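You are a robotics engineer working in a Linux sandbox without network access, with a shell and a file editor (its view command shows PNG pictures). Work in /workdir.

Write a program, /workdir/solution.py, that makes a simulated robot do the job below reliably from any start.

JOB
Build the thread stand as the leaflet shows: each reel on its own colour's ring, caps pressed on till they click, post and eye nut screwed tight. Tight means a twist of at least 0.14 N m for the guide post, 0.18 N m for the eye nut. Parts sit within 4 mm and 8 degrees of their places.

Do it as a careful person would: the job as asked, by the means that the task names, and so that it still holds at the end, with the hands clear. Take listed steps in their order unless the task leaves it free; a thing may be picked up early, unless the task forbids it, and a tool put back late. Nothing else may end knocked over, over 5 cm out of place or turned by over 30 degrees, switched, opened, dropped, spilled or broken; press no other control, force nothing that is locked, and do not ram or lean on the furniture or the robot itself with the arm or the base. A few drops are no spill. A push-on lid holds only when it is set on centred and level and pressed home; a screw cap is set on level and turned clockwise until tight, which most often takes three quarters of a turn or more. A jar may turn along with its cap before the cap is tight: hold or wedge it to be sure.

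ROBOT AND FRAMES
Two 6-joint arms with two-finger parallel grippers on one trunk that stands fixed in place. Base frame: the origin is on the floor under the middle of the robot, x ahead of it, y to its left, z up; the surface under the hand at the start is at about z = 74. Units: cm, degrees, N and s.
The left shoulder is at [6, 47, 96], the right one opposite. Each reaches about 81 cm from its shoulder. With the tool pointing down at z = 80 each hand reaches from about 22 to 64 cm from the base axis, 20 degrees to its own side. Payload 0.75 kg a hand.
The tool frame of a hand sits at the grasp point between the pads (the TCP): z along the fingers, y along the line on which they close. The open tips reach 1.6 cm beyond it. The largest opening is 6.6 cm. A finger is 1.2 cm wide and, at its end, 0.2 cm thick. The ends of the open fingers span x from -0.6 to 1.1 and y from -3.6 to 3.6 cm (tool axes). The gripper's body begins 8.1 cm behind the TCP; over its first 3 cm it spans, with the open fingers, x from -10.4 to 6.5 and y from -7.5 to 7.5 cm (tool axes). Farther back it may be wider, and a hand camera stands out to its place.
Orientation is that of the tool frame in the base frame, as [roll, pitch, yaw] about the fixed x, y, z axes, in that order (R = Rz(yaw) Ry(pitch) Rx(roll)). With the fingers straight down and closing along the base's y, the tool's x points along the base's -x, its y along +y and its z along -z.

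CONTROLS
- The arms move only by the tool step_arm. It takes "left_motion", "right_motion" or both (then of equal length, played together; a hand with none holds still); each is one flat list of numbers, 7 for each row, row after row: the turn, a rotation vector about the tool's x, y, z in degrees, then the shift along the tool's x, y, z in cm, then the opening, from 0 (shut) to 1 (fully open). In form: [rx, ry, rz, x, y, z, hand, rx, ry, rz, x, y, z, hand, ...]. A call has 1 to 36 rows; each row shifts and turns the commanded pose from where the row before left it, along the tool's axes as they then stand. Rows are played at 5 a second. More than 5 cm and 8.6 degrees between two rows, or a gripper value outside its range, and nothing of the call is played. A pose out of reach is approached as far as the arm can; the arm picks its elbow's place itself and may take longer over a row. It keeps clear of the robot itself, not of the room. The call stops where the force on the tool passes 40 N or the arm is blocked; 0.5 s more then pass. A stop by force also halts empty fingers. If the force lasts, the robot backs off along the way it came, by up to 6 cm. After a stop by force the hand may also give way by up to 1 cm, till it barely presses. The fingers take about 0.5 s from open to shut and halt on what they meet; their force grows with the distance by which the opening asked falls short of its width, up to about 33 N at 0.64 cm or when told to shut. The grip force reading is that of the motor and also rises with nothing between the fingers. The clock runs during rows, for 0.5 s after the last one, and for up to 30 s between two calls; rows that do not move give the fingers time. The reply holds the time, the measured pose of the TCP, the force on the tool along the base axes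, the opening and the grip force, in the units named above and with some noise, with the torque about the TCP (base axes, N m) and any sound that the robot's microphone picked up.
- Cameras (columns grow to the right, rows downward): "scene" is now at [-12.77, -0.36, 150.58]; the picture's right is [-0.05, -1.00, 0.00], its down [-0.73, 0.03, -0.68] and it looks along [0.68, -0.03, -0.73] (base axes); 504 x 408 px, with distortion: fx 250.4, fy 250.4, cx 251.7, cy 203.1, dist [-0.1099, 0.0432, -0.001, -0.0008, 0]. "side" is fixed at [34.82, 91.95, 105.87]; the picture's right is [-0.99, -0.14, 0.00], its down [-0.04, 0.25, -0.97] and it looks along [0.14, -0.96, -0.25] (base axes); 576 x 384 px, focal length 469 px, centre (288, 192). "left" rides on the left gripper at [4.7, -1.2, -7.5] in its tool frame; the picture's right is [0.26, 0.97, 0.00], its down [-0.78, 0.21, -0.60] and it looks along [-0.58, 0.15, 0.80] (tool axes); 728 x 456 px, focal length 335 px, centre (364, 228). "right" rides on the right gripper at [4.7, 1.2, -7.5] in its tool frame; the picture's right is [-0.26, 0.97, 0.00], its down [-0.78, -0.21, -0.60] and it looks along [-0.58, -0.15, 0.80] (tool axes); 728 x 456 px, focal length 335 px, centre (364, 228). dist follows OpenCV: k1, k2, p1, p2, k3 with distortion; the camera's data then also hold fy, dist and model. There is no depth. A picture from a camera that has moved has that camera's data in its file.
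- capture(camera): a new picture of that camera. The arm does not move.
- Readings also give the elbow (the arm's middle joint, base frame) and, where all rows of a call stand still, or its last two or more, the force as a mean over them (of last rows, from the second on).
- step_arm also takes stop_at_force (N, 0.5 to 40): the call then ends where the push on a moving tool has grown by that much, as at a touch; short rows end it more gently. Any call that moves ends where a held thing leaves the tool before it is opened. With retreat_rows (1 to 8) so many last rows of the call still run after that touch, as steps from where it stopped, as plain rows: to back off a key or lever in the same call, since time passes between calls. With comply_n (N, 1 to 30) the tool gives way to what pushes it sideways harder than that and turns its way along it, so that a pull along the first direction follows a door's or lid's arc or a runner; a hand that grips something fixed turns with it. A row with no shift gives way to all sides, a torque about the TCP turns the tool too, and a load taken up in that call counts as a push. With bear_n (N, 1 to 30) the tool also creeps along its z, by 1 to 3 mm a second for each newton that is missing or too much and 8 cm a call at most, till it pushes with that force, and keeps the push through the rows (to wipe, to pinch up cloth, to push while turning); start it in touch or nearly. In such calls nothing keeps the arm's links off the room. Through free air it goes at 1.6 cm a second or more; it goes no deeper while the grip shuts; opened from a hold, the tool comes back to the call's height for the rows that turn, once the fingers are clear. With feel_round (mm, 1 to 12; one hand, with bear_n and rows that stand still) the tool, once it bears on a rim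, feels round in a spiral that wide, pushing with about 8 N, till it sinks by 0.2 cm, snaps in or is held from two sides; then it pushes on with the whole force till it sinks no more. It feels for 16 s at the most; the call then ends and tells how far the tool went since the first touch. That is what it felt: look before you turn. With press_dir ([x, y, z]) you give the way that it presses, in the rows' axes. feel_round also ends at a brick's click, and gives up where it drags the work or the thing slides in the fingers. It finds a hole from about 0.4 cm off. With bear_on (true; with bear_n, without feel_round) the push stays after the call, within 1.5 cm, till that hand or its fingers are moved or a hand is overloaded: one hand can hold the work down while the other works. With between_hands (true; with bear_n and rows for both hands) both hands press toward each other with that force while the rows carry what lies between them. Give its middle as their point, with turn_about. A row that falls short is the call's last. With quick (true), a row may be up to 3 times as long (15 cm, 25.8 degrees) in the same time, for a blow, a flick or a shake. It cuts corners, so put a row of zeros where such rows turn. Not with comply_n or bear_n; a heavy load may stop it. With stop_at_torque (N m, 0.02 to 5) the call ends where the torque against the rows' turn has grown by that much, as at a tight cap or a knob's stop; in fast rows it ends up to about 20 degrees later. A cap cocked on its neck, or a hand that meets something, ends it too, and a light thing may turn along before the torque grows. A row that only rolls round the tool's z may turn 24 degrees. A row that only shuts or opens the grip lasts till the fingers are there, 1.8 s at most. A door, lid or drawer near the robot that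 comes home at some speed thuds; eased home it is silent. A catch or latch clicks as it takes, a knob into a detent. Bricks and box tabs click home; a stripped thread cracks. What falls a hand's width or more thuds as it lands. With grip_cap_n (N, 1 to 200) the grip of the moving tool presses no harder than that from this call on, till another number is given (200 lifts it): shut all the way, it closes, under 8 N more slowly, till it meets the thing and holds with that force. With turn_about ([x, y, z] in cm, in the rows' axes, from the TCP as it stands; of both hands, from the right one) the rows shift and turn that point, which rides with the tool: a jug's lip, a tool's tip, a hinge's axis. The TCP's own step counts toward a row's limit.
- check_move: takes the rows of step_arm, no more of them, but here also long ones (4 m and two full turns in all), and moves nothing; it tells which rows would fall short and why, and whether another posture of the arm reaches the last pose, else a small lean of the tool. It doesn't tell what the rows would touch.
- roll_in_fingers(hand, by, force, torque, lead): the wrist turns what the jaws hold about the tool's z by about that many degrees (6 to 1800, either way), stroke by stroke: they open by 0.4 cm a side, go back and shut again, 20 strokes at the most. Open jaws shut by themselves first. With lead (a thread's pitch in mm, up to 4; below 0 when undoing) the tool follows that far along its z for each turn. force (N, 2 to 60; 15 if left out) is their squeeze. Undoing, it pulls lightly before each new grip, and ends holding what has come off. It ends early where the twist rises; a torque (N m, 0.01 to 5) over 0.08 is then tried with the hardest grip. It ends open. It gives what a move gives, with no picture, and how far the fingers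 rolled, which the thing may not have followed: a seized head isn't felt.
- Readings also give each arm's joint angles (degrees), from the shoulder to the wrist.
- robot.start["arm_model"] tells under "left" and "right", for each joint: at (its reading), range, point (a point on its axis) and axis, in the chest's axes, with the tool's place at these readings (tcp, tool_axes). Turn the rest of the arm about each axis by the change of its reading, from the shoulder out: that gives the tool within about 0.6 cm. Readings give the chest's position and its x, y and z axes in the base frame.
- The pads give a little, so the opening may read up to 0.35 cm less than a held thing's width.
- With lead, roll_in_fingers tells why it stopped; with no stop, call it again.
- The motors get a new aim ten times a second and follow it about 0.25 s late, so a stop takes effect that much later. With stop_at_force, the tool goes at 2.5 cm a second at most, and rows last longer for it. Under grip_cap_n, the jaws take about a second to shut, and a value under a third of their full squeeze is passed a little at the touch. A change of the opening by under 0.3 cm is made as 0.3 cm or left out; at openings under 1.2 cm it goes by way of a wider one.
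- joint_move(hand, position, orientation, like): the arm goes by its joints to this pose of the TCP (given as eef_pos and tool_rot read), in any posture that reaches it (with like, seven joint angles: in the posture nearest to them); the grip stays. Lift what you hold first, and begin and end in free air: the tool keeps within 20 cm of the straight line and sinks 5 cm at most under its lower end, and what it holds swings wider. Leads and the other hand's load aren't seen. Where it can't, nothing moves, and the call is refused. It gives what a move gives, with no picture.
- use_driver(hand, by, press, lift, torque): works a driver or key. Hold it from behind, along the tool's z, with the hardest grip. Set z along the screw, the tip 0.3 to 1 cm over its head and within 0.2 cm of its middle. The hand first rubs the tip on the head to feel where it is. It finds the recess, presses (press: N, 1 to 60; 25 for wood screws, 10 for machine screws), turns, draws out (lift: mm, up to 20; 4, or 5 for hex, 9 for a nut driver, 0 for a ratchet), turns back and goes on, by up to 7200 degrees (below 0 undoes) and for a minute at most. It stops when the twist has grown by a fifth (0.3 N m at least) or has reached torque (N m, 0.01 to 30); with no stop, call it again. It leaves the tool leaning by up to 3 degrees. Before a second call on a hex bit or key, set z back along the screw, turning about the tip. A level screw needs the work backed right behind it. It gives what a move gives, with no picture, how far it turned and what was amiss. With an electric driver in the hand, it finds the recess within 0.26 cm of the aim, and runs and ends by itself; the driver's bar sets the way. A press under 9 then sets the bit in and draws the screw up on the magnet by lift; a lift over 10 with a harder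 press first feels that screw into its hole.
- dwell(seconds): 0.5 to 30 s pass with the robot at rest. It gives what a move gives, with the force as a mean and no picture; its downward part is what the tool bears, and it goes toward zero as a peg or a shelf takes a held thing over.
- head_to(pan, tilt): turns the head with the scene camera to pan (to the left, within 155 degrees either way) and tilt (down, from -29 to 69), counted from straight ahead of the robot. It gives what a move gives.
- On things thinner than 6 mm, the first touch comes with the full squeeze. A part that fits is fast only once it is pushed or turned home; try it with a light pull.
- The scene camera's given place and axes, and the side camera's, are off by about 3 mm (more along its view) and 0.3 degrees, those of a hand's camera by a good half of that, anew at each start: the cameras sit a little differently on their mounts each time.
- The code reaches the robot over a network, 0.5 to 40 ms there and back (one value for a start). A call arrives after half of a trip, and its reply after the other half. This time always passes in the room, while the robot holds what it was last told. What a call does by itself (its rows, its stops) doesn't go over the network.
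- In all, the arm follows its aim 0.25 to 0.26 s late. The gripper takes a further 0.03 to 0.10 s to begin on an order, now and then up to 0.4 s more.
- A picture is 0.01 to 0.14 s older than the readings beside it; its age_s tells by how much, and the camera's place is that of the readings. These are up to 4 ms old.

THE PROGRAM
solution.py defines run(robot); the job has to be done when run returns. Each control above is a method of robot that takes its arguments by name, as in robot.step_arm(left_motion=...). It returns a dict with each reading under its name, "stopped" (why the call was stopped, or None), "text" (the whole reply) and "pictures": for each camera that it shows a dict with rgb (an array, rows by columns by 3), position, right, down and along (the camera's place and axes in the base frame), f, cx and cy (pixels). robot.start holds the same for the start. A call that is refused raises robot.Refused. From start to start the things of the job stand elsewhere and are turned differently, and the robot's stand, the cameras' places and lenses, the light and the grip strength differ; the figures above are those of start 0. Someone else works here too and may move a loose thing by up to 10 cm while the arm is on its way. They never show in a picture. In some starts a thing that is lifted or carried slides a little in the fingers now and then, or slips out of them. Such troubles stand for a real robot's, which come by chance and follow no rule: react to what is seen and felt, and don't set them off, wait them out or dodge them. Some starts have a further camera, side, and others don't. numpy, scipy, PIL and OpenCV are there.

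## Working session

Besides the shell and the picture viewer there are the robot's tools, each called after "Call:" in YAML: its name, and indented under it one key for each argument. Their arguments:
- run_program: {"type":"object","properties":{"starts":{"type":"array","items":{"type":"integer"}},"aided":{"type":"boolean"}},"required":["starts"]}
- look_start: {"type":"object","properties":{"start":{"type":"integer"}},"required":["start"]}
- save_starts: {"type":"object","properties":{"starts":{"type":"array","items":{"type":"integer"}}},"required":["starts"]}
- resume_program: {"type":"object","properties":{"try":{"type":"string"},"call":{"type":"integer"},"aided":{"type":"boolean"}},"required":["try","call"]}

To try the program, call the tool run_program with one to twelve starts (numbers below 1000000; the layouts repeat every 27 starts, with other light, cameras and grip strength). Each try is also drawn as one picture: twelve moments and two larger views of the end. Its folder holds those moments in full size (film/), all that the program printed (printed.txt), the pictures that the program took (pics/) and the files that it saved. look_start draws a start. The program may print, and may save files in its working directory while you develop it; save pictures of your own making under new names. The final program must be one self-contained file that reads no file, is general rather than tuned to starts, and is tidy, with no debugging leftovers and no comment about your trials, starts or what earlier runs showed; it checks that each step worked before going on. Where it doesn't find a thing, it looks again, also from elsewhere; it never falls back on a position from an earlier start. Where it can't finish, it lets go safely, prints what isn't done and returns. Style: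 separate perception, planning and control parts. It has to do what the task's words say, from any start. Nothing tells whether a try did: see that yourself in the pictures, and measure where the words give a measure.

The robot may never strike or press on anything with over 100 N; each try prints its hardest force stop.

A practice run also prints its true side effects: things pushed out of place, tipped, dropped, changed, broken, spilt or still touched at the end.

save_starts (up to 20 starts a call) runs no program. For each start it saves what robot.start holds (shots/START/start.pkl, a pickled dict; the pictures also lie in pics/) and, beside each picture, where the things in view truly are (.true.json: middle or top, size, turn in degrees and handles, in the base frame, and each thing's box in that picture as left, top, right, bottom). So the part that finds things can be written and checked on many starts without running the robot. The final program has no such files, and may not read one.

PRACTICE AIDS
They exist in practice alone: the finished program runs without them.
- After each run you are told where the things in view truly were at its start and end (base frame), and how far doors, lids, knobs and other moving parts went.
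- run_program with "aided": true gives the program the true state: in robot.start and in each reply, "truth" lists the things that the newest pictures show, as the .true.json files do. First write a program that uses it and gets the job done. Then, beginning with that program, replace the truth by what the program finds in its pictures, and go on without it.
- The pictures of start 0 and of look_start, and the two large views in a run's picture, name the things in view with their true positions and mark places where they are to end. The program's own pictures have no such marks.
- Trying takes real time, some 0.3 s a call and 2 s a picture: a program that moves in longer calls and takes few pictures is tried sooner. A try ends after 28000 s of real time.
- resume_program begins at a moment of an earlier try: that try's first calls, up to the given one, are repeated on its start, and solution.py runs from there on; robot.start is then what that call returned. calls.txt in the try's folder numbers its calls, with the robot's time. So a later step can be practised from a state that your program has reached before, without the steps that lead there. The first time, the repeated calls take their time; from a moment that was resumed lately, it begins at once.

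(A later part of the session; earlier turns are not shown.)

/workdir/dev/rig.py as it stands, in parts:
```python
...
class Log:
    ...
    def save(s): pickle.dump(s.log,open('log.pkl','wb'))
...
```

Call:
run_program:
  starts: [1080,1082,1083,1085,1087,1088,1091,1092,1093,1097,1099,1102]
  aided: false

```text
start 1080: the program ran to its end; ended at 1468 s after 917 calls; force stops 0; side effects: none; picture: runs/024_start1080/film.png
truly, at the start (base frame, cm): thread stand base middle [47.5, 2.5, 77.2], turned -90.0 degrees; spindle middle [51.5, 31.5, 79.4], turned -90.0 degrees; teal silk reel middle [40.9, -11.1, 76.5], turned -2.0 degrees; spindle middle [51.5, 26.5, 79.4], turned -90.0 degrees; silver silk reel middle [55.5, 31.4, 76.5], turned -2.0 degrees; spindle middle [51.5, 21.5, 79.4], turned -90.0 degrees; blue silk reel middle [38.4, 36.9, 76.5], turned 69.0 degrees; spindle middle [51.5, 16.5, 79.4], turned -90.0 degrees; green silk reel middle [31.0, -12.7, 76.5], turned -3.0 degrees; tension disc middle [55.4, -21.7, 75.5], turned -169.0 degrees; reel cap middle [46.6, 24.1, 75.7], turned 33.0 degrees; reel cap middle [38.1, 41.8, 74.6], turned -128.0 degrees; reel cap middle [57.9, -26.7, 75.7], turned 164.0 degrees; reel cap middle [46.2, -25.9, 75.7], turned 78.0 degrees; guide post middle [51.5, -11.5, 82.7], turned -90.0 degrees; eye nut middle [51.9, -31.7, 76.4], turned -133.0 degrees
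truly, at the end (base frame, cm): thread stand base middle [36.7, -4.6, 77.2], turned -89.0 degrees; spindle middle [40.8, -0.4, 81.0], turned -104.0 degrees; teal silk reel middle [32.4, -0.6, 81.2], turned 101.0 degrees; spindle middle [32.5, -8.8, 81.0], turned -132.0 degrees; silver silk reel middle [32.5, -8.8, 81.2], turned 161.0 degrees; spindle middle [32.5, -0.5, 81.0], turned -124.0 degrees; blue silk reel middle [41.0, -8.9, 81.2], turned 99.0 degrees; spindle middle [40.9, -8.8, 81.0], turned -162.0 degrees; green silk reel middle [40.8, -0.3, 81.2], turned -110.0 degrees; tension disc middle [36.7, -4.5, 92.3], turned -147.0 degrees; reel cap middle [32.5, -8.8, 84.9], turned 3.0 degrees; reel cap middle [32.5, -0.5, 84.9], turned -148.0 degrees; reel cap middle [40.8, -0.4, 84.9], turned -174.0 degrees; reel cap middle [40.9, -8.8, 84.9], turned 98.0 degrees; guide post middle [36.7, -4.6, 85.9], turned 49.0 degrees; eye nut middle [36.7, -4.6, 94.3], turned -58.0 degrees
Setback: the reel wasn't where it had been.
The thread stand is built; screwed the guide post to 0.36 N m and the eye nut to 0.31 N m.

start 1082: the program ran to its end; ended at 1629 s after 1001 calls; force stops 0; side effects: none; picture: runs/024_start1082/film.png
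truly, at the start (base frame, cm): thread stand base middle [49.5, 1.4, 77.2], turned -14.0 degrees; spindle middle [51.5, 31.5, 79.4], turned -90.0 degrees; teal silk reel middle [31.8, -18.5, 76.5], turned 1.0 degrees; spindle middle [51.5, 26.5, 79.4], turned -90.0 degrees; silver silk reel middle [37.7, 26.6, 76.5], turned -3.0 degrees; spindle middle [51.5, 21.5, 79.4], turned -90.0 degrees; blue silk reel middle [42.8, 34.8, 76.5], turned -3.0 degrees; spindle middle [51.5, 16.5, 79.4], turned -90.0 degrees; green silk reel middle [38.4, -19.9, 76.5], turned -3.0 degrees; tension disc middle [56.3, -16.9, 75.5], turned -38.0 degrees; reel cap middle [31.0, 12.9, 75.7], turned -104.0 degrees; reel cap middle [32.7, 34.2, 75.7], turned 109.0 degrees; reel cap middle [30.6, -33.5, 75.1], turned -111.0 degrees; reel cap middle [43.9, -35.7, 74.6], turned 68.0 degrees; guide post middle [51.5, -11.5, 82.7], turned -90.0 degrees; eye nut middle [47.4, -24.7, 76.4], turned -19.0 degrees
truly, at the end (base frame, cm): thread stand base middle [39.1, -6.3, 77.2], turned -18.0 degrees; spindle middle [44.4, -3.6, 81.0], turned -125.0 degrees; teal silk reel middle [33.7, -9.0, 81.2], turned 109.0 degrees; spindle middle [33.8, -9.0, 81.0], turned -124.0 degrees; silver silk reel middle [41.7, -11.6, 81.2], turned 161.0 degrees; spindle middle [36.4, -1.0, 81.0], turned -70.0 degrees; blue silk reel middle [44.4, -3.6, 81.2], turned 99.0 degrees; spindle middle [41.7, -11.6, 81.0], turned -154.0 degrees; green silk reel middle [36.4, -1.1, 81.2], turned -180.0 degrees; tension disc middle [39.1, -6.4, 92.3], turned -21.0 degrees; reel cap middle [33.8, -9.0, 84.9], turned -66.0 degrees; reel cap middle [36.4, -1.0, 84.9], turned -9.0 degrees; reel cap middle [44.4, -3.6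, 84.9], turned 51.0 degrees; reel cap middle [41.7, -11.6, 84.9], turned 117.0 degrees; guide post middle [39.1, -6.3, 85.9], turned -77.0 degrees; eye nut middle [39.1, -6.3, 94.3], turned -25.0 degrees
Setback: the cap wasn't where it had been.
The thread stand is built; screwed the guide post to 0.35 N m and the eye nut to 0.32 N m.

start 1083: the program ran to its end; ended at 1533 s after 955 calls; force stops 0; side effects: none; picture: runs/024_start1083/film.png
truly, at the start (base frame, cm): thread stand base middle [48.2, 2.4, 77.2], turned -90.0 degrees; spindle middle [52.1, 31.4, 79.4], turned -90.0 degrees; teal silk reel middle [37.7, -21.4, 76.5], turned -3.0 degrees; spindle middle [52.1, 26.4, 79.4], turned -90.0 degrees; silver silk reel middle [35.8, 15.2, 76.5], turned -3.0 degrees; spindle middle [52.1, 21.4, 79.4], turned -90.0 degrees; blue silk reel middle [45.5, 30.7, 76.5], turned -3.0 degrees; spindle middle [52.1, 16.4, 79.4], turned -90.0 degrees; green silk reel middle [35.8, -30.3, 76.5], turned -3.0 degrees; tension disc middle [56.4, -19.2, 75.5], turned 83.0 degrees; reel cap middle [32.4, -4.8, 75.7], turned 11.0 degrees; reel cap middle [45.0, 42.9, 74.6], turned 62.0 degrees; reel cap middle [31.1, -20.3, 75.7], turned -22.0 degrees; reel cap middle [51.5, -24.6, 75.7], turned -139.0 degrees; guide post middle [52.2, -11.6, 82.7], turned -90.0 degrees; eye nut middle [44.9, -30.0, 76.4], turned 97.0 degrees
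truly, at the end (base frame, cm): thread stand base middle [37.1, -4.9, 77.2], turned -85.0 degrees; spindle middle [40.9, -0.4, 81.0], turned -117.0 degrees; teal silk reel middle [32.6, -1.1, 81.2], turned -150.0 degrees; spindle middle [41.6, -8.7, 81.0], turned -166.0 degrees; silver silk reel middle [33.3, -9.4, 81.2], turned 106.0 degrees; spindle middle [33.3, -9.5, 81.0], turned -116.0 degrees; blue silk reel middle [41.6, -8.8, 81.2], turned 89.0 degrees; spindle middle [32.5, -1.1, 81.0], turned -104.0 degrees; green silk reel middle [40.9, -0.4, 81.2], turned -42.0 degrees; tension disc middle [37.1, -4.9, 92.3], turned 111.0 degrees; reel cap middle [40.9, -0.4, 84.9], turned -1.0 degrees; reel cap middle [32.5, -1.1, 84.9], turned 53.0 degrees; reel cap middle [41.6, -8.7, 84.9], turned -8.0 degrees; reel cap middle [33.3, -9.5, 84.9], turned -107.0 degrees; guide post middle [37.1, -4.9, 85.9], turned -73.0 degrees; eye nut middle [37.1, -4.9, 94.3], turned -26.0 degrees
Setback: the cap wasn't where it had been.
The thread stand is built; screwed the guide post to 0.30 N m and the eye nut to 0.32 N m.

start 1085: the program ran to its end; ended at 1739 s after 1116 calls; force stops 0; side effects: none; picture: runs/024_start1085/film.png
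truly, at the start (base frame, cm): thread stand base middle [47.5, 2.5, 77.2], turned -90.0 degrees; spindle middle [51.5, 31.5, 79.4], turned -90.0 degrees; teal silk reel middle [40.4, -8.2, 76.5], turned -1.0 degrees; spindle middle [51.5, 26.5, 79.4], turned -90.0 degrees; silver silk reel middle [33.4, -7.3, 76.5], turned -1.0 degrees; spindle middle [51.5, 21.5, 79.4], turned -90.0 degrees; blue silk reel middle [35.8, 28.9, 76.5], turned -1.0 degrees; spindle middle [51.5, 16.5, 79.4], turned -90.0 degrees; green silk reel middle [31.3, -27.1, 76.5], turned -158.0 degrees; tension disc middle [58.7, -25.2, 75.5], turned -19.0 degrees; reel cap middle [32.5, 2.8, 75.7], turned 34.0 degrees; reel cap middle [45.2, 39.7, 74.6], turned 95.0 degrees; reel cap middle [34.2, 12.7, 75.7], turned -100.0 degrees; reel cap middle [50.9, -28.9, 75.7], turned -173.0 degrees; guide post middle [51.5, -11.5, 82.7], turned -90.0 degrees; eye nut middle [46.1, -34.4, 75.0], turned -54.0 degrees
truly, at the end (base frame, cm): thread stand base middle [36.3, -3.6, 77.2], turned -90.0 degrees; spindle middle [40.6, -7.8, 81.0], turned -105.0 degrees; teal silk reel middle [32.2, 0.5, 81.2], turned -86.0 degrees; spindle middle [40.6, 0.6, 81.0], turned -104.0 degrees; silver silk reel middle [32.1, -7.9, 81.2], turned 131.0 degrees; spindle middle [32.2, -7.9, 81.0], turned -124.0 degrees; blue silk reel middle [40.7, -7.8, 81.2], turned 99.0 degrees; spindle middle [32.1, 0.5, 81.0], turned -104.0 degrees; green silk reel middle [40.5, 0.5, 81.2], turned 159.0 degrees; tension disc middle [36.4, -3.6, 92.3], turned 71.0 degrees; reel cap middle [32.2, -7.9, 84.9], turned 17.0 degrees; reel cap middle [40.6, 0.6, 84.9], turned 114.0 degrees; reel cap middle [32.1, 0.5, 84.9],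 turned -140.0 degrees; reel cap middle [40.6, -7.8, 84.9], turned -143.0 degrees; guide post middle [36.3, -3.6, 85.9], turned 161.0 degrees; eye nut middle [36.3, -3.6, 94.3], turned 134.0 degrees
Setback: the cap wasn't where it had been.
The thread stand is built; screwed the guide post to 0.25 N m and the eye nut to 0.32 N m.

start 1087: the program ran to its end; ended at 1520 s after 953 calls; force stops 0; side effects: none; picture: runs/024_start1087/film.png
truly, at the start (base frame, cm): thread stand base middle [47.5, -2.5, 77.2], turned -90.0 degrees; spindle middle [51.5, 26.5, 79.4], turned -90.0 degrees; teal silk reel middle [36.3, -16.3, 76.5], turned -3.0 degrees; spindle middle [51.5, 21.5, 79.4], turned -90.0 degrees; silver silk reel middle [31.8, -9.8, 76.5], turned -143.0 degrees; spindle middle [51.5, 16.5, 79.4], turned -90.0 degrees; blue silk reel middle [42.9, 34.8, 75.8], turned 90.0 degrees; spindle middle [51.5, 11.5, 79.4], turned -90.0 degrees; green silk reel middle [39.4, -35.8, 76.5], turned -40.0 degrees; tension disc middle [54.6, -22.3, 75.5], turned 53.0 degrees; reel cap middle [44.8, 12.7, 75.7], turned -138.0 degrees; reel cap middle [35.6, 36.8, 74.6], turned 72.0 degrees; reel cap middle [60.0, -34.1, 75.3], turned -153.0 degrees; reel cap middle [46.5, -36.7, 75.7], turned 21.0 degrees; guide post middle [51.5, -16.5, 82.7], turned -90.0 degrees; eye nut middle [41.8, -29.9, 76.4], turned -52.0 degrees
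truly, at the end (base frame, cm): thread stand base middle [36.2, -3.4, 77.2], turned -92.0 degrees; spindle middle [40.6, 0.6, 81.0], turned -106.0 degrees; teal silk reel middle [32.2, 0.9, 81.2], turned -151.0 degrees; spindle middle [40.3, -7.7, 81.0], turned -137.0 degrees; silver silk reel middle [31.9, -7.5, 81.2], turned 130.0 degrees; spindle middle [32.2, 1.0, 81.0], turned -107.0 degrees; blue silk reel middle [40.3, -7.6, 81.2], turned 89.0 degrees; spindle middle [31.9, -7.4, 81.0], turned -102.0 degrees; green silk reel middle [40.5, 0.6, 81.2], turned -163.0 degrees; tension disc middle [36.3, -3.4, 92.3], turned 81.0 degrees; reel cap middle [32.2, 1.0, 84.9], turned -179.0 degrees; reel cap middle [40.6, 0.6, 84.9], turned -12.0 degrees; reel cap middle [31.9, -7.4, 84.9], turned -29.0 degrees; reel cap middle [40.3, -7.7, 84.9], turned 64.0 degrees; guide post middle [36.2, -3.4, 85.9], turned -72.0 degrees; eye nut middle [36.2, -3.4, 94.3], turned -60.0 degrees
Setback: the right hand doesn't reach there.
The thread stand is built; screwed the guide post to 0.36 N m and the eye nut to 0.23 N m.

start 1088: the program ran to its end; ended at 1688 s after 1040 calls; force stops 0; side effects: none; picture: runs/024_start1088/film.png
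truly, at the start (base frame, cm): thread stand base middle [47.5, 2.5, 77.2], turned -90.0 degrees; spindle middle [51.5, 31.5, 79.4], turned -90.0 degrees; teal silk reel middle [32.8, -21.5, 76.5], turned 0.0 degrees; spindle middle [51.5, 26.5, 79.4], turned -90.0 degrees; silver silk reel middle [47.8, 21.9, 76.5], turned 0.0 degrees; spindle middle [51.5, 21.5, 79.4], turned -90.0 degrees; blue silk reel middle [38.3, 43.8, 75.4], turned -93.0 degrees; spindle middle [51.5, 16.5, 79.4], turned -90.0 degrees; green silk reel middle [32.3, 5.2, 76.5], turned 0.0 degrees; tension disc middle [56.6, -15.1, 75.5], turned -31.0 degrees; reel cap middle [46.1, 15.8, 75.7], turned 36.0 degrees; reel cap middle [32.9, 30.8, 75.7], turned -90.0 degrees; reel cap middle [36.0, -10.1, 75.7], turned -169.0 degrees; reel cap middle [45.5, -29.9, 75.7], turned -101.0 degrees; guide post middle [51.5, -11.5, 82.7], turned -90.0 degrees; eye nut middle [54.6, -35.1, 74.9], turned -46.0 degrees
truly, at the end (base frame, cm): thread stand base middle [36.3, -4.1, 77.2], turned -90.0 degrees; spindle middle [40.5, 0.1, 81.0], turned -103.0 degrees; teal silk reel middle [32.1, 0.0, 81.2], turned -152.0 degrees; spindle middle [32.1, -8.4, 81.0], turned -134.0 degrees; silver silk reel middle [32.1, -8.3, 81.2], turned 120.0 degrees; spindle middle [32.1, 0.0, 81.0], turned -135.0 degrees; blue silk reel middle [40.5, -8.2, 81.2], turned -160.0 degrees; spindle middle [40.5, -8.3, 81.0], turned -144.0 degrees; green silk reel middle [40.5, 0.1, 81.2], turned 88.0 degrees; tension disc middle [36.4, -4.2, 92.3], turned -8.0 degrees; reel cap middle [32.1, -8.4, 84.9], turned 159.0 degrees; reel cap middle [32.1, 0.0, 84.9], turned -128.0 degrees; reel cap middle [40.5, 0.1, 84.9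], turned 77.0 degrees; reel cap middle [40.5, -8.3, 84.9], turned -58.0 degrees; guide post middle [36.3, -4.1, 85.9], turned -77.0 degrees; eye nut middle [36.3, -4.1, 94.3], turned 47.0 degrees
Setback: the right hand stopped: stopped in row 5 (right hand): the held thing left the tool; the commanded pose is now the measured one.
The thread stand is built; screwed the guide post to 0.44 N m and the eye nut to 0.30 N m.

start 1091: the program ran to its end; ended at 1553 s after 955 calls; force stops 0; side effects: none; picture: runs/024_start1091/film.png
truly, at the start (base frame, cm): thread stand base middle [47.9, 2.5, 77.2], turned -176.0 degrees; spindle middle [50.7, 31.4, 79.4], turned -90.0 degrees; teal silk reel middle [30.8, -23.2, 76.5], turned 118.0 degrees; spindle middle [50.7, 26.4, 79.4], turned -90.0 degrees; silver silk reel middle [33.7, 17.7, 76.5], turned 0.0 degrees; spindle middle [50.7, 21.4, 79.4], turned -90.0 degrees; blue silk reel middle [37.1, 33.8, 76.5], turned 0.0 degrees; spindle middle [50.7, 16.4, 79.4], turned -90.0 degrees; green silk reel middle [38.7, -29.7, 76.5], turned 0.0 degrees; tension disc middle [56.4, -23.9, 75.5], turned -43.0 degrees; reel cap middle [45.2, -8.5, 75.7], turned 127.0 degrees; reel cap middle [49.8, 37.9, 75.2], turned 180.0 degrees; reel cap middle [33.2, -14.0, 75.7], turned 142.0 degrees; reel cap middle [45.4, -24.6, 75.7], turned -94.0 degrees; guide post middle [50.7, -11.6, 82.7], turned -90.0 degrees; eye nut middle [51.0, -34.7, 74.9], turned -116.0 degrees
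truly, at the end (base frame, cm): thread stand base middle [36.0, -3.0, 77.2], turned -179.0 degrees; spindle middle [40.2, -7.1, 81.0], turned -134.0 degrees; teal silk reel middle [40.1, 1.2, 81.2], turned -97.0 degrees; spindle middle [40.1, 1.3, 81.0], turned -104.0 degrees; silver silk reel middle [31.6, 1.2, 81.2], turned 151.0 degrees; spindle middle [31.8, -7.3, 81.0], turned -134.0 degrees; blue silk reel middle [31.8, -7.2, 81.2], turned 150.0 degrees; spindle middle [31.7, 1.2, 81.0], turned -120.0 degrees; green silk reel middle [40.1, -7.1, 81.2], turned -89.0 degrees; tension disc middle [36.0, -3.0, 92.3], turned -25.0 degrees; reel cap middle [40.2, -7.1, 84.9], turned 43.0 degrees; reel cap middle [31.7, 1.2, 84.9], turned -133.0 degrees; reel cap middle [40.1, 1.3, 84.9], turned 161.0 degrees; reel cap middle [31.8, -7.3, 84.9], turned -53.0 degrees; guide post middle [36.0, -3.0, 85.9], turned 47.0 degrees; eye nut middle [36.0, -3.0, 94.3], turned -102.0 degrees
Setback: the cap lies otherwise than planned for.
Setback: the cap lies otherwise than planned for.
Setback: the cap isn't between the fingers as it should be.
The thread stand is built; screwed the guide post to 0.35 N m and the eye nut to 0.29 N m.

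start 1092: the program ran to its end; ended at 1416 s after 907 calls; force stops 0; side effects: none; picture: runs/024_start1092/film.png
truly, at the start (base frame, cm): thread stand base middle [47.5, -7.5, 77.2], turned -90.0 degrees; spindle middle [51.5, 21.5, 79.4], turned -90.0 degrees; teal silk reel middle [55.5, -38.5, 76.5], turned -3.0 degrees; spindle middle [51.5, 16.5, 79.4], turned -90.0 degrees; silver silk reel middle [41.3, -20.6, 76.5], turned -3.0 degrees; spindle middle [51.5, 11.5, 79.4], turned -90.0 degrees; blue silk reel middle [51.6, 29.7, 75.9], turned 90.0 degrees; spindle middle [51.5, 6.5, 79.4], turned -90.0 degrees; green silk reel middle [29.9, -25.8, 76.5], turned -171.0 degrees; tension disc middle [59.1, -32.8, 75.5], turned -73.0 degrees; reel cap middle [43.7, 7.7, 75.7], turned 103.0 degrees; reel cap middle [36.2, 28.6, 75.1], turned 87.0 degrees; reel cap middle [34.9, -22.3, 75.7], turned -9.0 degrees; reel cap middle [43.4, -38.6, 75.7], turned -90.0 degrees; guide post middle [51.5, -21.5, 82.7], turned -90.0 degrees; eye nut middle [42.9, -34.5, 76.4], turned 5.0 degrees
truly, at the end (base frame, cm): thread stand base middle [36.5, -3.7, 77.2], turned -88.0 degrees; spindle middle [40.8, -7.7, 81.0], turned -103.0 degrees; teal silk reel middle [32.1, 0.3, 81.2], turned -149.0 degrees; spindle middle [40.6, 0.6, 81.0], turned -101.0 degrees; silver silk reel middle [32.4, -8.0, 81.2], turned 1.0 degrees; spindle middle [32.4, -8.0, 81.0], turned -104.0 degrees; blue silk reel middle [40.7, -7.7, 81.2], turned 96.0 degrees; spindle middle [32.2, 0.4, 81.0], turned -103.0 degrees; green silk reel middle [40.7, 0.6, 81.2], turned -89.0 degrees; tension disc middle [36.4, -3.7, 92.3], turned -114.0 degrees; reel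 cap middle [32.4, -8.0, 84.9], turned 108.0 degrees; reel cap middle [32.2, 0.4, 84.9], turned -76.0 degrees; reel cap middle [40.8, -7.7, 84.9], turned 14.0 degrees; reel cap middle [40.6, 0.6, 84.9], turned -91.0 degrees; guide post middle [36.5, -3.7, 85.9], turned -70.0 degrees; eye nut middle [36.5, -3.7, 94.3], turned -23.0 degrees
The thread stand is built; screwed the guide post to 0.26 N m and the eye nut to 0.24 N m.

start 1093: the program ran to its end; ended at 1579 s after 1007 calls; force stops 0; side effects: none; picture: runs/024_start1093/film.png
truly, at the start (base frame, cm): thread stand base middle [47.5, -2.5, 77.2], turned -90.0 degrees; spindle middle [51.5, 26.5, 79.4], turned -90.0 degrees; teal silk reel middle [31.2, 4.8, 76.5], turned -180.0 degrees; spindle middle [51.5, 21.5, 79.4], turned -90.0 degrees; silver silk reel middle [30.1, 24.5, 76.5], turned 168.0 degrees; spindle middle [51.5, 16.5, 79.4], turned -90.0 degrees; blue silk reel middle [45.8, 35.0, 75.7], turned 74.0 degrees; spindle middle [51.5, 11.5, 79.4], turned -90.0 degrees; green silk reel middle [39.8, -15.7, 76.5], turned -1.0 degrees; tension disc middle [57.4, -16.7, 75.5], turned -115.0 degrees; reel cap middle [30.4, 32.0, 75.7], turned 143.0 degrees; reel cap middle [52.1, 33.6, 75.1], turned 95.0 degrees; reel cap middle [31.0, -8.4, 75.7], turned 127.0 degrees; reel cap middle [46.7, -31.9, 75.7], turned 42.0 degrees; guide post middle [51.5, -16.5, 82.7], turned -90.0 degrees; eye nut middle [53.4, -35.2, 76.4], turned -16.0 degrees
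truly, at the end (base frame, cm): thread stand base middle [35.7, -2.9, 77.2], turned -90.0 degrees; spindle middle [39.9, 1.3, 81.0], turned -106.0 degrees; teal silk reel middle [31.6, 1.3, 81.2], turned 65.0 degrees; spindle middle [39.9, -7.1, 81.0], turned -115.0 degrees; silver silk reel middle [31.6, -7.1, 81.2], turned 150.0 degrees; spindle middle [31.5, 1.3, 81.0], turned -103.0 degrees; blue silk reel middle [39.8, -7.1, 81.2], turned 170.0 degrees; spindle middle [31.6, -7.1, 81.0], turned -105.0 degrees; green silk reel middle [40.0, 1.3, 81.2], turned -89.0 degrees; tension disc middle [35.8, -2.9, 92.3], turned -82.0 degrees; reel cap middle [39.9, 1.3, 84.9], turned 140.0 degrees; reel cap middle [31.6, -7.1, 84.9], turned -35.0 degrees; reel cap middle [31.5, 1.3, 84.9], turned 111.0 degrees; reel cap middle [39.9, -7.1, 84.9], turned 81.0 degrees; guide post middle [35.7, -2.9, 85.9], turned -72.0 degrees; eye nut middle [35.7, -2.9, 94.3], turned 28.0 degrees
Setback: the cap wasn't where it had been.
The thread stand is built; screwed the guide post to 0.32 N m and the eye nut to 0.28 N m.

start 1097: the program ran to its end; ended at 1487 s after 915 calls; force stops 0; side effects: none; picture: runs/024_start1097/film.png
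truly, at the start (base frame, cm): thread stand base middle [46.0, 3.8, 77.2], turned -176.0 degrees; spindle middle [51.5, 31.5, 79.4], turned -90.0 degrees; teal silk reel middle [33.2, -26.0, 76.5], turned 7.0 degrees; spindle middle [51.5, 26.5, 79.4], turned -90.0 degrees; silver silk reel middle [31.9, 5.6, 76.5], turned 27.0 degrees; spindle middle [51.5, 21.5, 79.4], turned -90.0 degrees; blue silk reel middle [37.5, 31.7, 76.5], turned 7.0 degrees; spindle middle [51.5, 16.5, 79.4], turned -90.0 degrees; green silk reel middle [32.5, -2.1, 76.5], turned 7.0 degrees; tension disc middle [53.8, -23.3, 75.5], turned -33.0 degrees; reel cap middle [41.9, 22.0, 75.7], turned -100.0 degrees; reel cap middle [51.9, 38.2, 75.2], turned -31.0 degrees; reel cap middle [47.0, -9.9, 75.7], turned -84.0 degrees; reel cap middle [50.4, -36.6, 74.6], turned -10.0 degrees; guide post middle [51.5, -11.5, 82.7], turned -90.0 degrees; eye nut middle [44.6, -35.1, 75.6], turned -57.0 degrees
truly, at the end (base frame, cm): thread stand base middle [36.0, -4.1, 77.2], turned 178.0 degrees; spindle middle [40.4, -0.1, 81.0], turned -110.0 degrees; teal silk reel middle [40.3, -0.2, 81.2], turned -35.0 degrees; spindle middle [40.1, -8.5, 81.0], turned -144.0 degrees; silver silk reel middle [32.0, 0.3, 81.2], turned 98.0 degrees; spindle middle [31.7, -8.2, 81.0], turned -113.0 degrees; blue silk reel middle [31.6, -8.2, 81.2], turned 141.0 degrees; spindle middle [32.0, 0.3, 81.0], turned -106.0 degrees; green silk reel middle [40.2, -8.6, 81.2], turned -98.0 degrees; tension disc middle [36.0, -4.1, 92.3], turned -14.0 degrees; reel cap middle [31.7, -8.2, 84.9], turned -130.0 degrees; reel cap middle [32.0, 0.3, 84.9], turned 147.0 degrees; reel cap middle [40.4, -0.1, 84.9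], turned 99.0 degrees; reel cap middle [40.1, -8.5, 84.9], turned 19.0 degrees; guide post middle [36.0, -4.1, 85.9], turned 170.0 degrees; eye nut middle [36.0, -4.1, 94.3], turned -66.0 degrees
Setback: the cap wasn't where it had been.
The thread stand is built; screwed the guide post to 0.40 N m and the eye nut to 0.32 N m.

start 1099: the program ran to its end; ended at 1707 s after 1118 calls; force stops 0; side effects: none; picture: runs/024_start1099/film.png
truly, at the start (base frame, cm): thread stand base middle [52.5, 2.5, 77.2], turned -90.0 degrees; spindle middle [56.5, 31.5, 79.4], turned -90.0 degrees; teal silk reel middle [35.5, -10.9, 76.5], turned -158.0 degrees; spindle middle [56.5, 26.5, 79.4], turned -90.0 degrees; silver silk reel middle [50.6, 18.2, 76.5], turned -3.0 degrees; spindle middle [56.5, 21.5, 79.4], turned -90.0 degrees; blue silk reel middle [49.9, 41.9, 75.4], turned -25.0 degrees; spindle middle [56.5, 16.5, 79.4], turned -90.0 degrees; green silk reel middle [33.4, -23.8, 76.1], turned 180.0 degrees; tension disc middle [63.1, -17.0, 75.5], turned 84.0 degrees; reel cap middle [43.7, 15.0, 75.7], turned 119.0 degrees; reel cap middle [47.2, 35.1, 75.7], turned 90.0 degrees; reel cap middle [50.6, -11.3, 75.7], turned 172.0 degrees; reel cap middle [59.0, -25.0, 75.7], turned 51.0 degrees; guide post middle [56.5, -11.5, 82.7], turned -90.0 degrees; eye nut middle [46.7, -28.9, 76.4], turned 55.0 degrees
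truly, at the end (base frame, cm): thread stand base middle [41.7, -7.8, 77.2], turned -82.0 degrees; spindle middle [45.3, -3.1, 81.0], turned -126.0 degrees; teal silk reel middle [37.0, -4.1, 81.2], turned -160.0 degrees; spindle middle [38.1, -12.5, 81.0], turned -97.0 degrees; silver silk reel middle [38.1, -12.6, 81.2], turned 160.0 degrees; spindle middle [37.0, -4.1, 81.0], turned -127.0 degrees; blue silk reel middle [46.4, -11.4, 81.2], turned 77.0 degrees; spindle middle [46.5, -11.4, 81.0], turned -155.0 degrees; green silk reel middle [45.2, -3.1, 81.2], turned 169.0 degrees; tension disc middle [41.7, -7.8, 92.3], turned 100.0 degrees; reel cap middle [38.1, -12.5, 84.9], turned 52.0 degrees; reel cap middle [37.0, -4.1, 84.9], turned 49.0 degrees; reel cap middle [46.5, -11.4, 84.9], turned 73.0 degrees; reel cap middle [45.3, -3.1, 84.9], turned 81.0 degrees; guide post middle [41.7, -7.8, 85.9], turned -82.0 degrees; eye nut middle [41.7, -7.8, 94.3], turned 52.0 degrees
The thread stand is built; screwed the guide post to 0.33 N m and the eye nut to 0.32 N m.

start 1102: the program ran to its end; ended at 1610 s after 1039 calls; force stops 0; side effects: none; picture: runs/024_start1102/film.png
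truly, at the start (base frame, cm): thread stand base middle [47.5, 2.5, 77.2], turned -90.0 degrees; spindle middle [51.5, 31.5, 79.4], turned -90.0 degrees; teal silk reel middle [29.9, -39.5, 75.4], turned 87.0 degrees; spindle middle [51.5, 26.5, 79.4], turned -90.0 degrees; silver silk reel middle [32.6, 2.9, 76.5], turned -2.0 degrees; spindle middle [51.5, 21.5, 79.4], turned -90.0 degrees; blue silk reel middle [35.1, 32.1, 76.5], turned -2.0 degrees; spindle middle [51.5, 16.5, 79.4], turned -90.0 degrees; green silk reel middle [35.0, -11.2, 76.5], turned -2.0 degrees; tension disc middle [58.6, -24.6, 75.5], turned -154.0 degrees; reel cap middle [45.8, 14.9, 75.7], turned 175.0 degrees; reel cap middle [46.0, 36.5, 75.7], turned 142.0 degrees; reel cap middle [41.4, -12.9, 75.7], turned 48.0 degrees; reel cap middle [45.6, -30.0, 75.7], turned 152.0 degrees; guide post middle [51.5, -11.5, 82.7], turned -90.0 degrees; eye nut middle [49.9, -30.6, 76.4], turned -94.0 degrees
truly, at the end (base frame, cm): thread stand base middle [36.4, -3.1, 77.2], turned -90.0 degrees; spindle middle [40.6, 1.1, 81.0], turned -109.0 degrees; teal silk reel middle [32.2, 1.0, 81.2], turned 118.0 degrees; spindle middle [40.6, -7.3, 81.0], turned -102.0 degrees; silver silk reel middle [32.2, -7.3, 81.2], turned 109.0 degrees; spindle middle [32.2, -7.3, 81.0], turned -130.0 degrees; blue silk reel middle [40.5, -7.4, 81.2], turned 155.0 degrees; spindle middle [32.2, 1.1, 81.0], turned -107.0 degrees; green silk reel middle [40.4, 1.1, 81.2], turned -95.0 degrees; tension disc middle [36.4, -3.1, 92.3], turned -110.0 degrees; reel cap middle [32.2, -7.3, 84.9], turned 144.0 degrees; reel cap middle [40.6, 1.1, 84.9], turned 88.0 degrees; reel cap middle [40.6, -7.3, 84.9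], turned 39.0 degrees; reel cap middle [32.2, 1.1, 84.9], turned 177.0 degrees; guide post middle [36.4, -3.1, 85.9], turned -72.0 degrees; eye nut middle [36.4, -3.1, 94.3], turned -43.0 degrees
The thread stand is built; screwed the guide post to 0.33 N m and the eye nut to 0.25 N m.
```

```bash
cd /workdir; ls runs/024_start1088 runs/024_start1088/film; cmp <(cat src/[a-z]_*.py) solution.py && echo same; cat runs/024_start1088/printed.txt; grep -n -i "left the tool\|thud\|crack\|heard" runs/024_start1088/calls.txt | head -30; head -5 runs/024_start1088/calls.txt | cut -c1-300
```

```text
runs/024_start1088:
calls.txt
film
film.png
pics
printed.txt
solution.py

runs/024_start1088/film:
00_0s.png
01_56s.png
02_100s.png
03_174s.png
04_280s.png
05_418s.png
06_576s.png
07_789s.png
08_974s.png
09_1205s.png
10_1376s.png
11_1688s.png
same
Setback: the right hand stopped: stopped in row 5 (right hand): the held thing left the tool; the commanded pose is now the measured one.
The thread stand is built; screwed the guide post to 0.44 N m and the eye nut to 0.30 N m.
1 4.2 s step_arm
2 8.6 s step_arm
3 9.7 s head_to
4 9.8 s capture
5 15.3 s step_arm
```

View /workdir/runs/024_start1088/film.png

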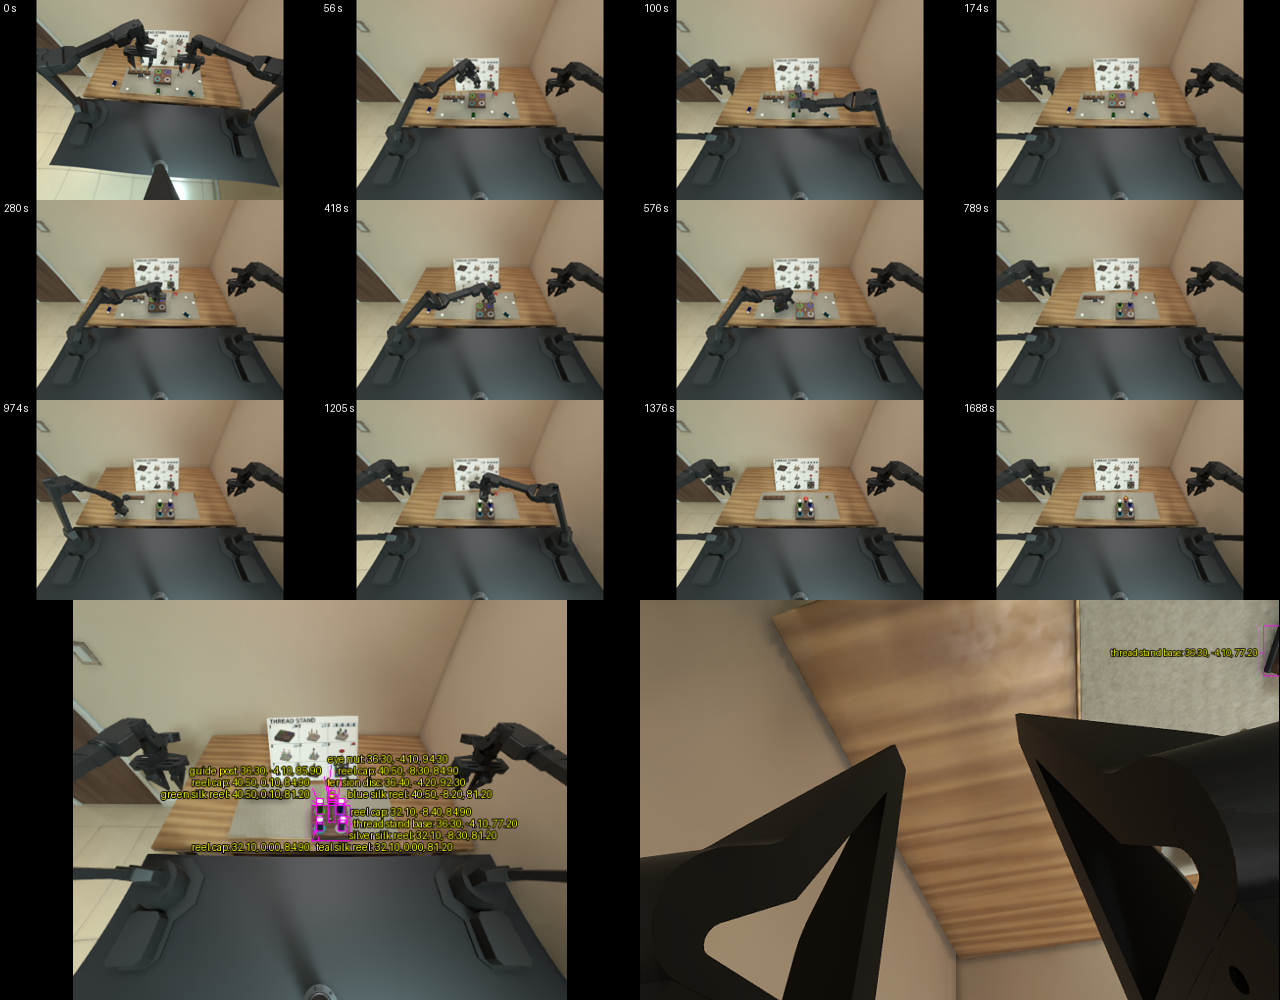

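```bash
cd /workdir; cat > dev/check.py <<'E'
import numpy as np
# order: base x y yaw | spindles x4 | teal silver blue green | caps x4 | disc post nut  (x y each); heights were read off separately
def check(name,s):
    v=np.array(s.split(),float); b=v[:2]; a=np.radians(v[2]); P=v[3:].reshape(-1,2)
    R=np.array([[np.cos(a),-np.sin(a)],[np.sin(a),np.cos(a)]])
    holes=b+4.21*np.array([[-1,-1],[1,-1],[1,1],[-1,1]])@R.T   # teal silver blue green
    near=lambda Q:np.linalg.norm(Q[:,None]-holes,axis=2)
    sp,ca=near(P[:4]),near(P[8:12])
    assert len(set(sp.argmin(1)))==4 and len(set(ca.argmin(1)))==4
    print(name,'worst mm: spindle %.1f  reel(own colour) %.1f  cap %.1f  disc/post/nut %.1f'%(10*sp.min(1).max(),10*np.linalg.norm(P[4:8]-holes,axis=1).max(),10*ca.min(1).max(),10*np.linalg.norm(P[12:]-b,axis=1).max()))
E
python - <<'E'
exec(open('/workdir/dev/check.py').read())
check(1080,"36.7 -4.6 -89 40.8 -0.4 32.5 -8.8 32.5 -0.5 40.9 -8.8 32.4 -0.6 32.5 -8.8 41.0 -8.9 40.8 -0.3 32.5 -8.8 32.5 -0.5 40.8 -0.4 40.9 -8.8 36.7 -4.5 36.7 -4.6 36.7 -4.6")
check(1082,"39.1 -6.3 -18 44.4 -3.6 33.8 -9.0 36.4 -1.0 41.7 -11.6 33.7 -9.0 41.7 -11.6 44.4 -3.6 36.4 -1.1 33.8 -9.0 36.4 -1.0 44.4 -3.6 41.7 -11.6 39.1 -6.4 39.1 -6.3 39.1 -6.3")
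check(1083,"37.1 -4.9 -85 40.9 -0.4 41.6 -8.7 33.3 -9.5 32.5 -1.1 32.6 -1.1 33.3 -9.4 41.6 -8.8 40.9 -0.4 40.9 -0.4 32.5 -1.1 41.6 -8.7 33.3 -9.5 37.1 -4.9 37.1 -4.9 37.1 -4.9")
check(1085,"36.3 -3.6 -90 40.6 -7.8 40.6 0.6 32.2 -7.9 32.1 0.5 32.2 0.5 32.1 -7.9 40.7 -7.8 40.5 0.5 32.2 -7.9 40.6 0.6 32.1 0.5 40.6 -7.8 36.4 -3.6 36.3 -3.6 36.3 -3.6")
check(1087,"36.2 -3.4 -92 40.6 0.6 40.3 -7.7 32.2 1.0 31.9 -7.4 32.2 0.9 31.9 -7.5 40.3 -7.6 40.5 0.6 32.2 1.0 40.6 0.6 31.9 -7.4 40.3 -7.7 36.3 -3.4 36.2 -3.4 36.2 -3.4")
check(1088,"36.3 -4.1 -90 40.5 0.1 32.1 -8.4 32.1 0.0 40.5 -8.3 32.1 0.0 32.1 -8.3 40.5 -8.2 40.5 0.1 32.1 -8.4 32.1 0.0 40.5 0.1 40.5 -8.3 36.4 -4.2 36.3 -4.1 36.3 -4.1")
check(1091,"36.0 -3.0 -179 40.2 -7.1 40.1 1.3 31.8 -7.3 31.7 1.2 40.1 1.2 31.6 1.2 31.8 -7.2 40.1 -7.1 40.2 -7.1 31.7 1.2 40.1 1.3 31.8 -7.3 36.0 -3.0 36.0 -3.0 36.0 -3.0")
check(1092,"36.5 -3.7 -88 40.8 -7.7 40.6 0.6 32.4 -8.0 32.2 0.4 32.1 0.3 32.4 -8.0 40.7 -7.7 40.7 0.6 32.4 -8.0 32.2 0.4 40.8 -7.7 40.6 0.6 36.4 -3.7 36.5 -3.7 36.5 -3.7")
check(1093,"35.7 -2.9 -90 39.9 1.3 39.9 -7.1 31.5 1.3 31.6 -7.1 31.6 1.3 31.6 -7.1 39.8 -7.1 40.0 1.3 39.9 1.3 31.6 -7.1 31.5 1.3 39.9 -7.1 35.8 -2.9 35.7 -2.9 35.7 -2.9")
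check(1097,"36.0 -4.1 178 40.4 -0.1 40.1 -8.5 31.7 -8.2 32.0 0.3 40.3 -0.2 32.0 0.3 31.6 -8.2 40.2 -8.6 31.7 -8.2 32.0 0.3 40.4 -0.1 40.1 -8.5 36.0 -4.1 36.0 -4.1 36.0 -4.1")
check(1099,"41.7 -7.8 -82 45.3 -3.1 38.1 -12.5 37.0 -4.1 46.5 -11.4 37.0 -4.1 38.1 -12.6 46.4 -11.4 45.2 -3.1 38.1 -12.5 37.0 -4.1 46.5 -11.4 45.3 -3.1 41.7 -7.8 41.7 -7.8 41.7 -7.8")
check(1102,"36.4 -3.1 -90 40.6 1.1 40.6 -7.3 32.2 -7.3 32.2 1.1 32.2 1.0 32.2 -7.3 40.5 -7.4 40.4 1.1 32.2 -7.3 40.6 1.1 40.6 -7.3 32.2 1.1 36.4 -3.1 36.4 -3.1 36.4 -3.1")
E
python - <<'E'
import glob
from PIL import Image, ImageDraw
ims=[]
for d in sorted(glob.glob('/workdir/runs/024_start*')):
    fs=sorted(glob.glob(d+'/pics/*_right.png'),key=lambda f:int(f.split('/')[-1].split('_')[0]))
    print(d[-4:],len(fs),fs[-1].split('/')[-1])
    im=Image.open(fs[-1]).convert('RGB').rotate(180).resize((485,304)); ImageDraw.Draw(im).text((4,4),d[-4:],fill='yellow'); ims.append(im)
S=Image.new('RGB',(485*3,304*4))
for i,im in enumerate(ims): S.paste(im,(485*(i%3),304*(i//3)))
S.save('/workdir/view/ends024.png')
E
```

```text
1080 worst mm: spindle 1.0  reel(own colour) 1.7  cap 1.0  disc/post/nut 1.0
1082 worst mm: spindle 1.0  reel(own colour) 1.0  cap 1.0  disc/post/nut 1.0
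1083 worst mm: spindle 0.7  reel(own colour) 1.0  cap 0.7  disc/post/nut 0.0
1085 worst mm: spindle 1.4  reel(own colour) 1.9  cap 1.4  disc/post/nut 1.0
1087 worst mm: spindle 0.8  reel(own colour) 1.6  cap 0.8  disc/post/nut 1.0
1088 worst mm: spindle 1.1  reel(own colour) 1.1  cap 1.1  disc/post/nut 1.4
1091 worst mm: spindle 0.9  reel(own colour) 1.9  cap 0.9  disc/post/nut 0.0
1092 worst mm: spindle 0.8  reel(own colour) 1.7  cap 0.8  disc/post/nut 1.0
1093 worst mm: spindle 1.1  reel(own colour) 1.1  cap 1.1  disc/post/nut 1.0
1097 worst mm: spindle 0.8  reel(own colour) 2.0  cap 0.8  disc/post/nut 0.0
1099 worst mm: spindle 1.3  reel(own colour) 1.3  cap 1.3  disc/post/nut 0.0
1102 worst mm: spindle 0.1  reel(own colour) 2.1  cap 0.1  disc/post/nut 0.0
1080 79 973_right.png
1082 95 1057_right.png
1083 104 1013_right.png
1085 92 1175_right.png
1087 100 1010_right.png
1088 86 1098_right.png
1091 87 1011_right.png
1092 88 963_right.png
1093 76 1063_right.png
1097 93 971_right.png
1099 85 1178_right.png
1102 104 1095_right.png
```

View /workdir/view/ends024.png

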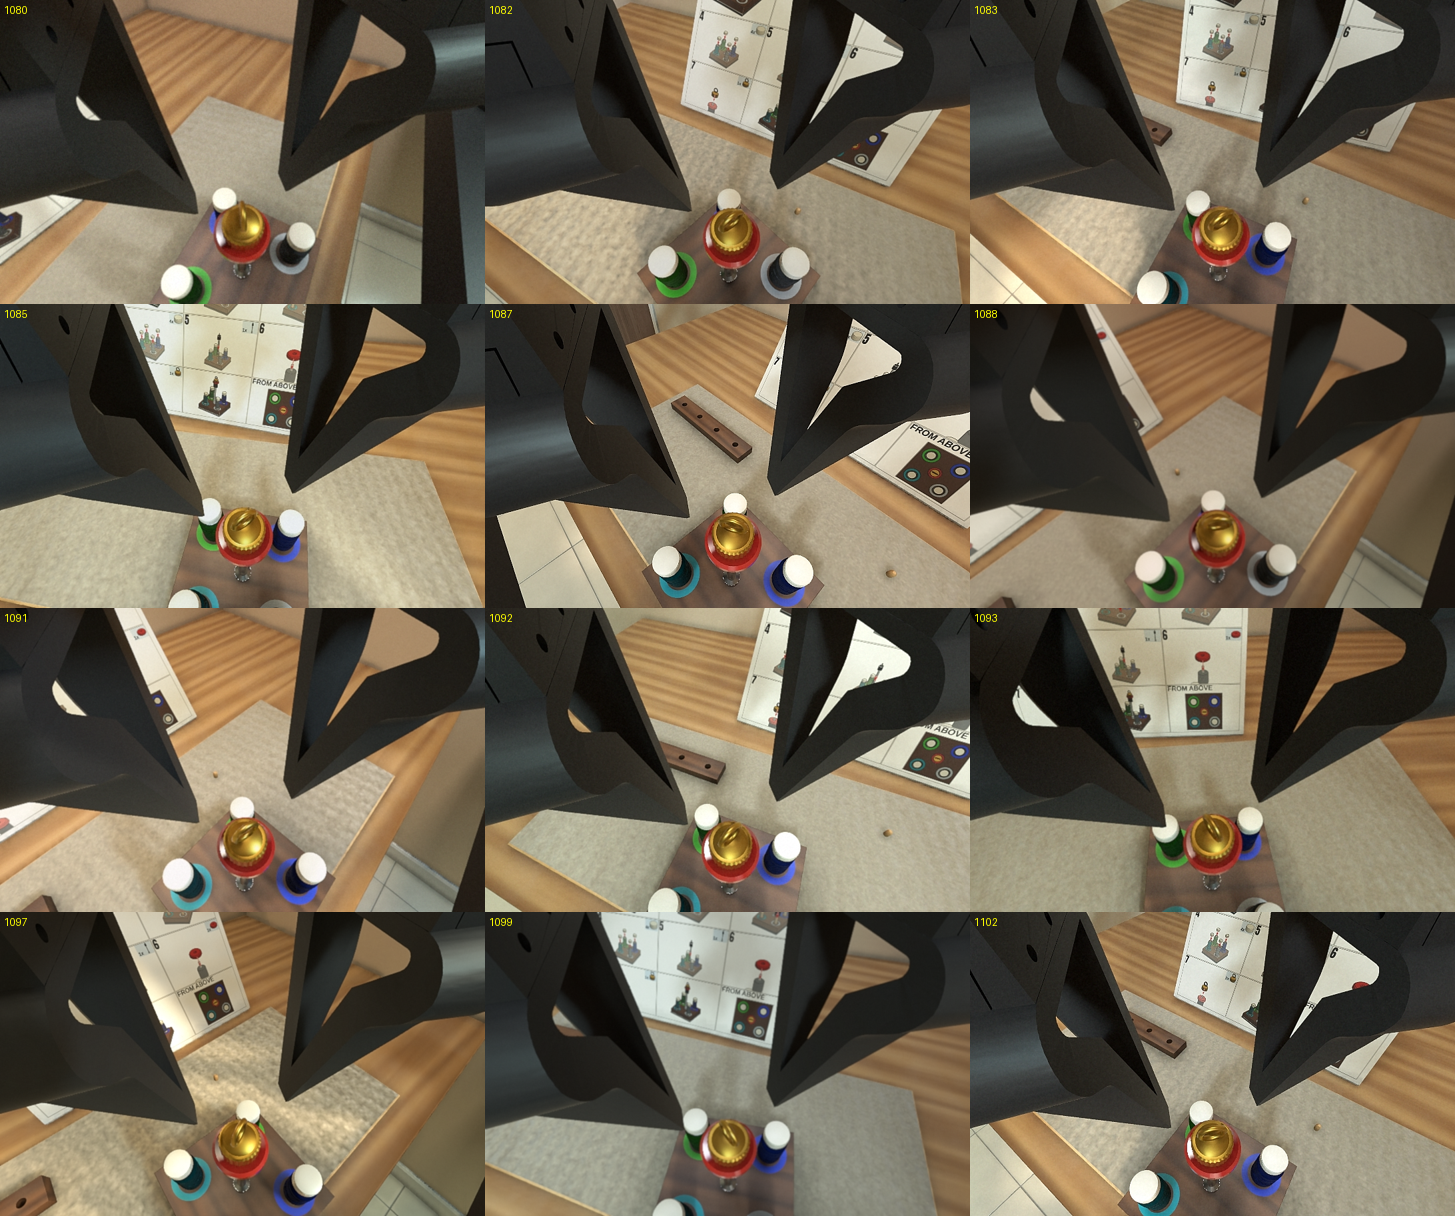

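```bash
cd /workdir; python - <<'E'
import glob
from PIL import Image, ImageDraw
def sheet(start,side,lo,hi,out,w=243,cols=7):
    fs=sorted(glob.glob(f'/workdir/runs/024_start{start}/pics/*.png'),key=lambda f:int(f.split('/')[-1].split('_')[0]))
    fs=[f for f in fs if any(s in f.split('/')[-1] for s in side) and lo<=int(f.split('/')[-1].split('_')[0])<=hi]
    h=w*456//728; S=Image.new('RGB',(w*cols,h*((len(fs)+cols-1)//cols)))
    for i,f in enumerate(fs):
        im=Image.open(f).convert('RGB'); im=(im if 'scene' in f else im.rotate(180)).resize((w,h)); ImageDraw.Draw(im).text((3,3),f.split('/')[-1][:-4],fill='yellow'); S.paste(im,(w*(i%cols),h*(i//cols)))
    S.save(out); print(len(fs))
sheet(1088,['right','scene'],150,2000,'/workdir/view/s1088.png',200,9)
E
ls runs/024_start1091/pics | grep png | tr '\n' ' ' | sed 's/.png//g; s/_left/L/g; s/_right/R/g; s/_scene/S/g'
```

```text
65
000L 000R 000S 000_side 005S 008L 010L 013L 015L 018L 020L 024L 027L 032L 038R 040R 043R 045R 048R 050R 054R 057R 060R 062S 064R 067R 070R 072R 075R 077R 080R 083R 088L 090L 094R 096R 1011R 106R 111R 118R 123L 155S 157R 161L 163L 170L 175L 177L 186L 207L 211L 213L 215L 221L 223L 225L 239L 243L 245L 247L 255L 258L 260L 279L 283L 286L 288L 293L 295L 297L 311L 315L 318L 320L 325R 327R 333R 336R 338R 355R 357R 359R 365R 368R 370R 387R 390L 392L 399L 403L 405L 423L 426L 429L 433L 435L 437L 454L 458R 460R 468R 470R 472R 490R 492R 494R 501R 503R 505R 525R 527R 529R 535R 537R 539R 558R 562L 564L 569L 575L 577L 588L 590L 592L 594L 604L 608L 614L 617L 619L 624L 627L 633L 635L 637L 643L 645L 647L 666L 670R 672R 680R 683R 685R 701R 705R 783R 785R 787R 796R 798R 800R 816R 819R 821R 826R 828R 835R 838R 840R 846R 848R 854R 856R 859R 865R 868R 870R 878R 890R 893R 
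```

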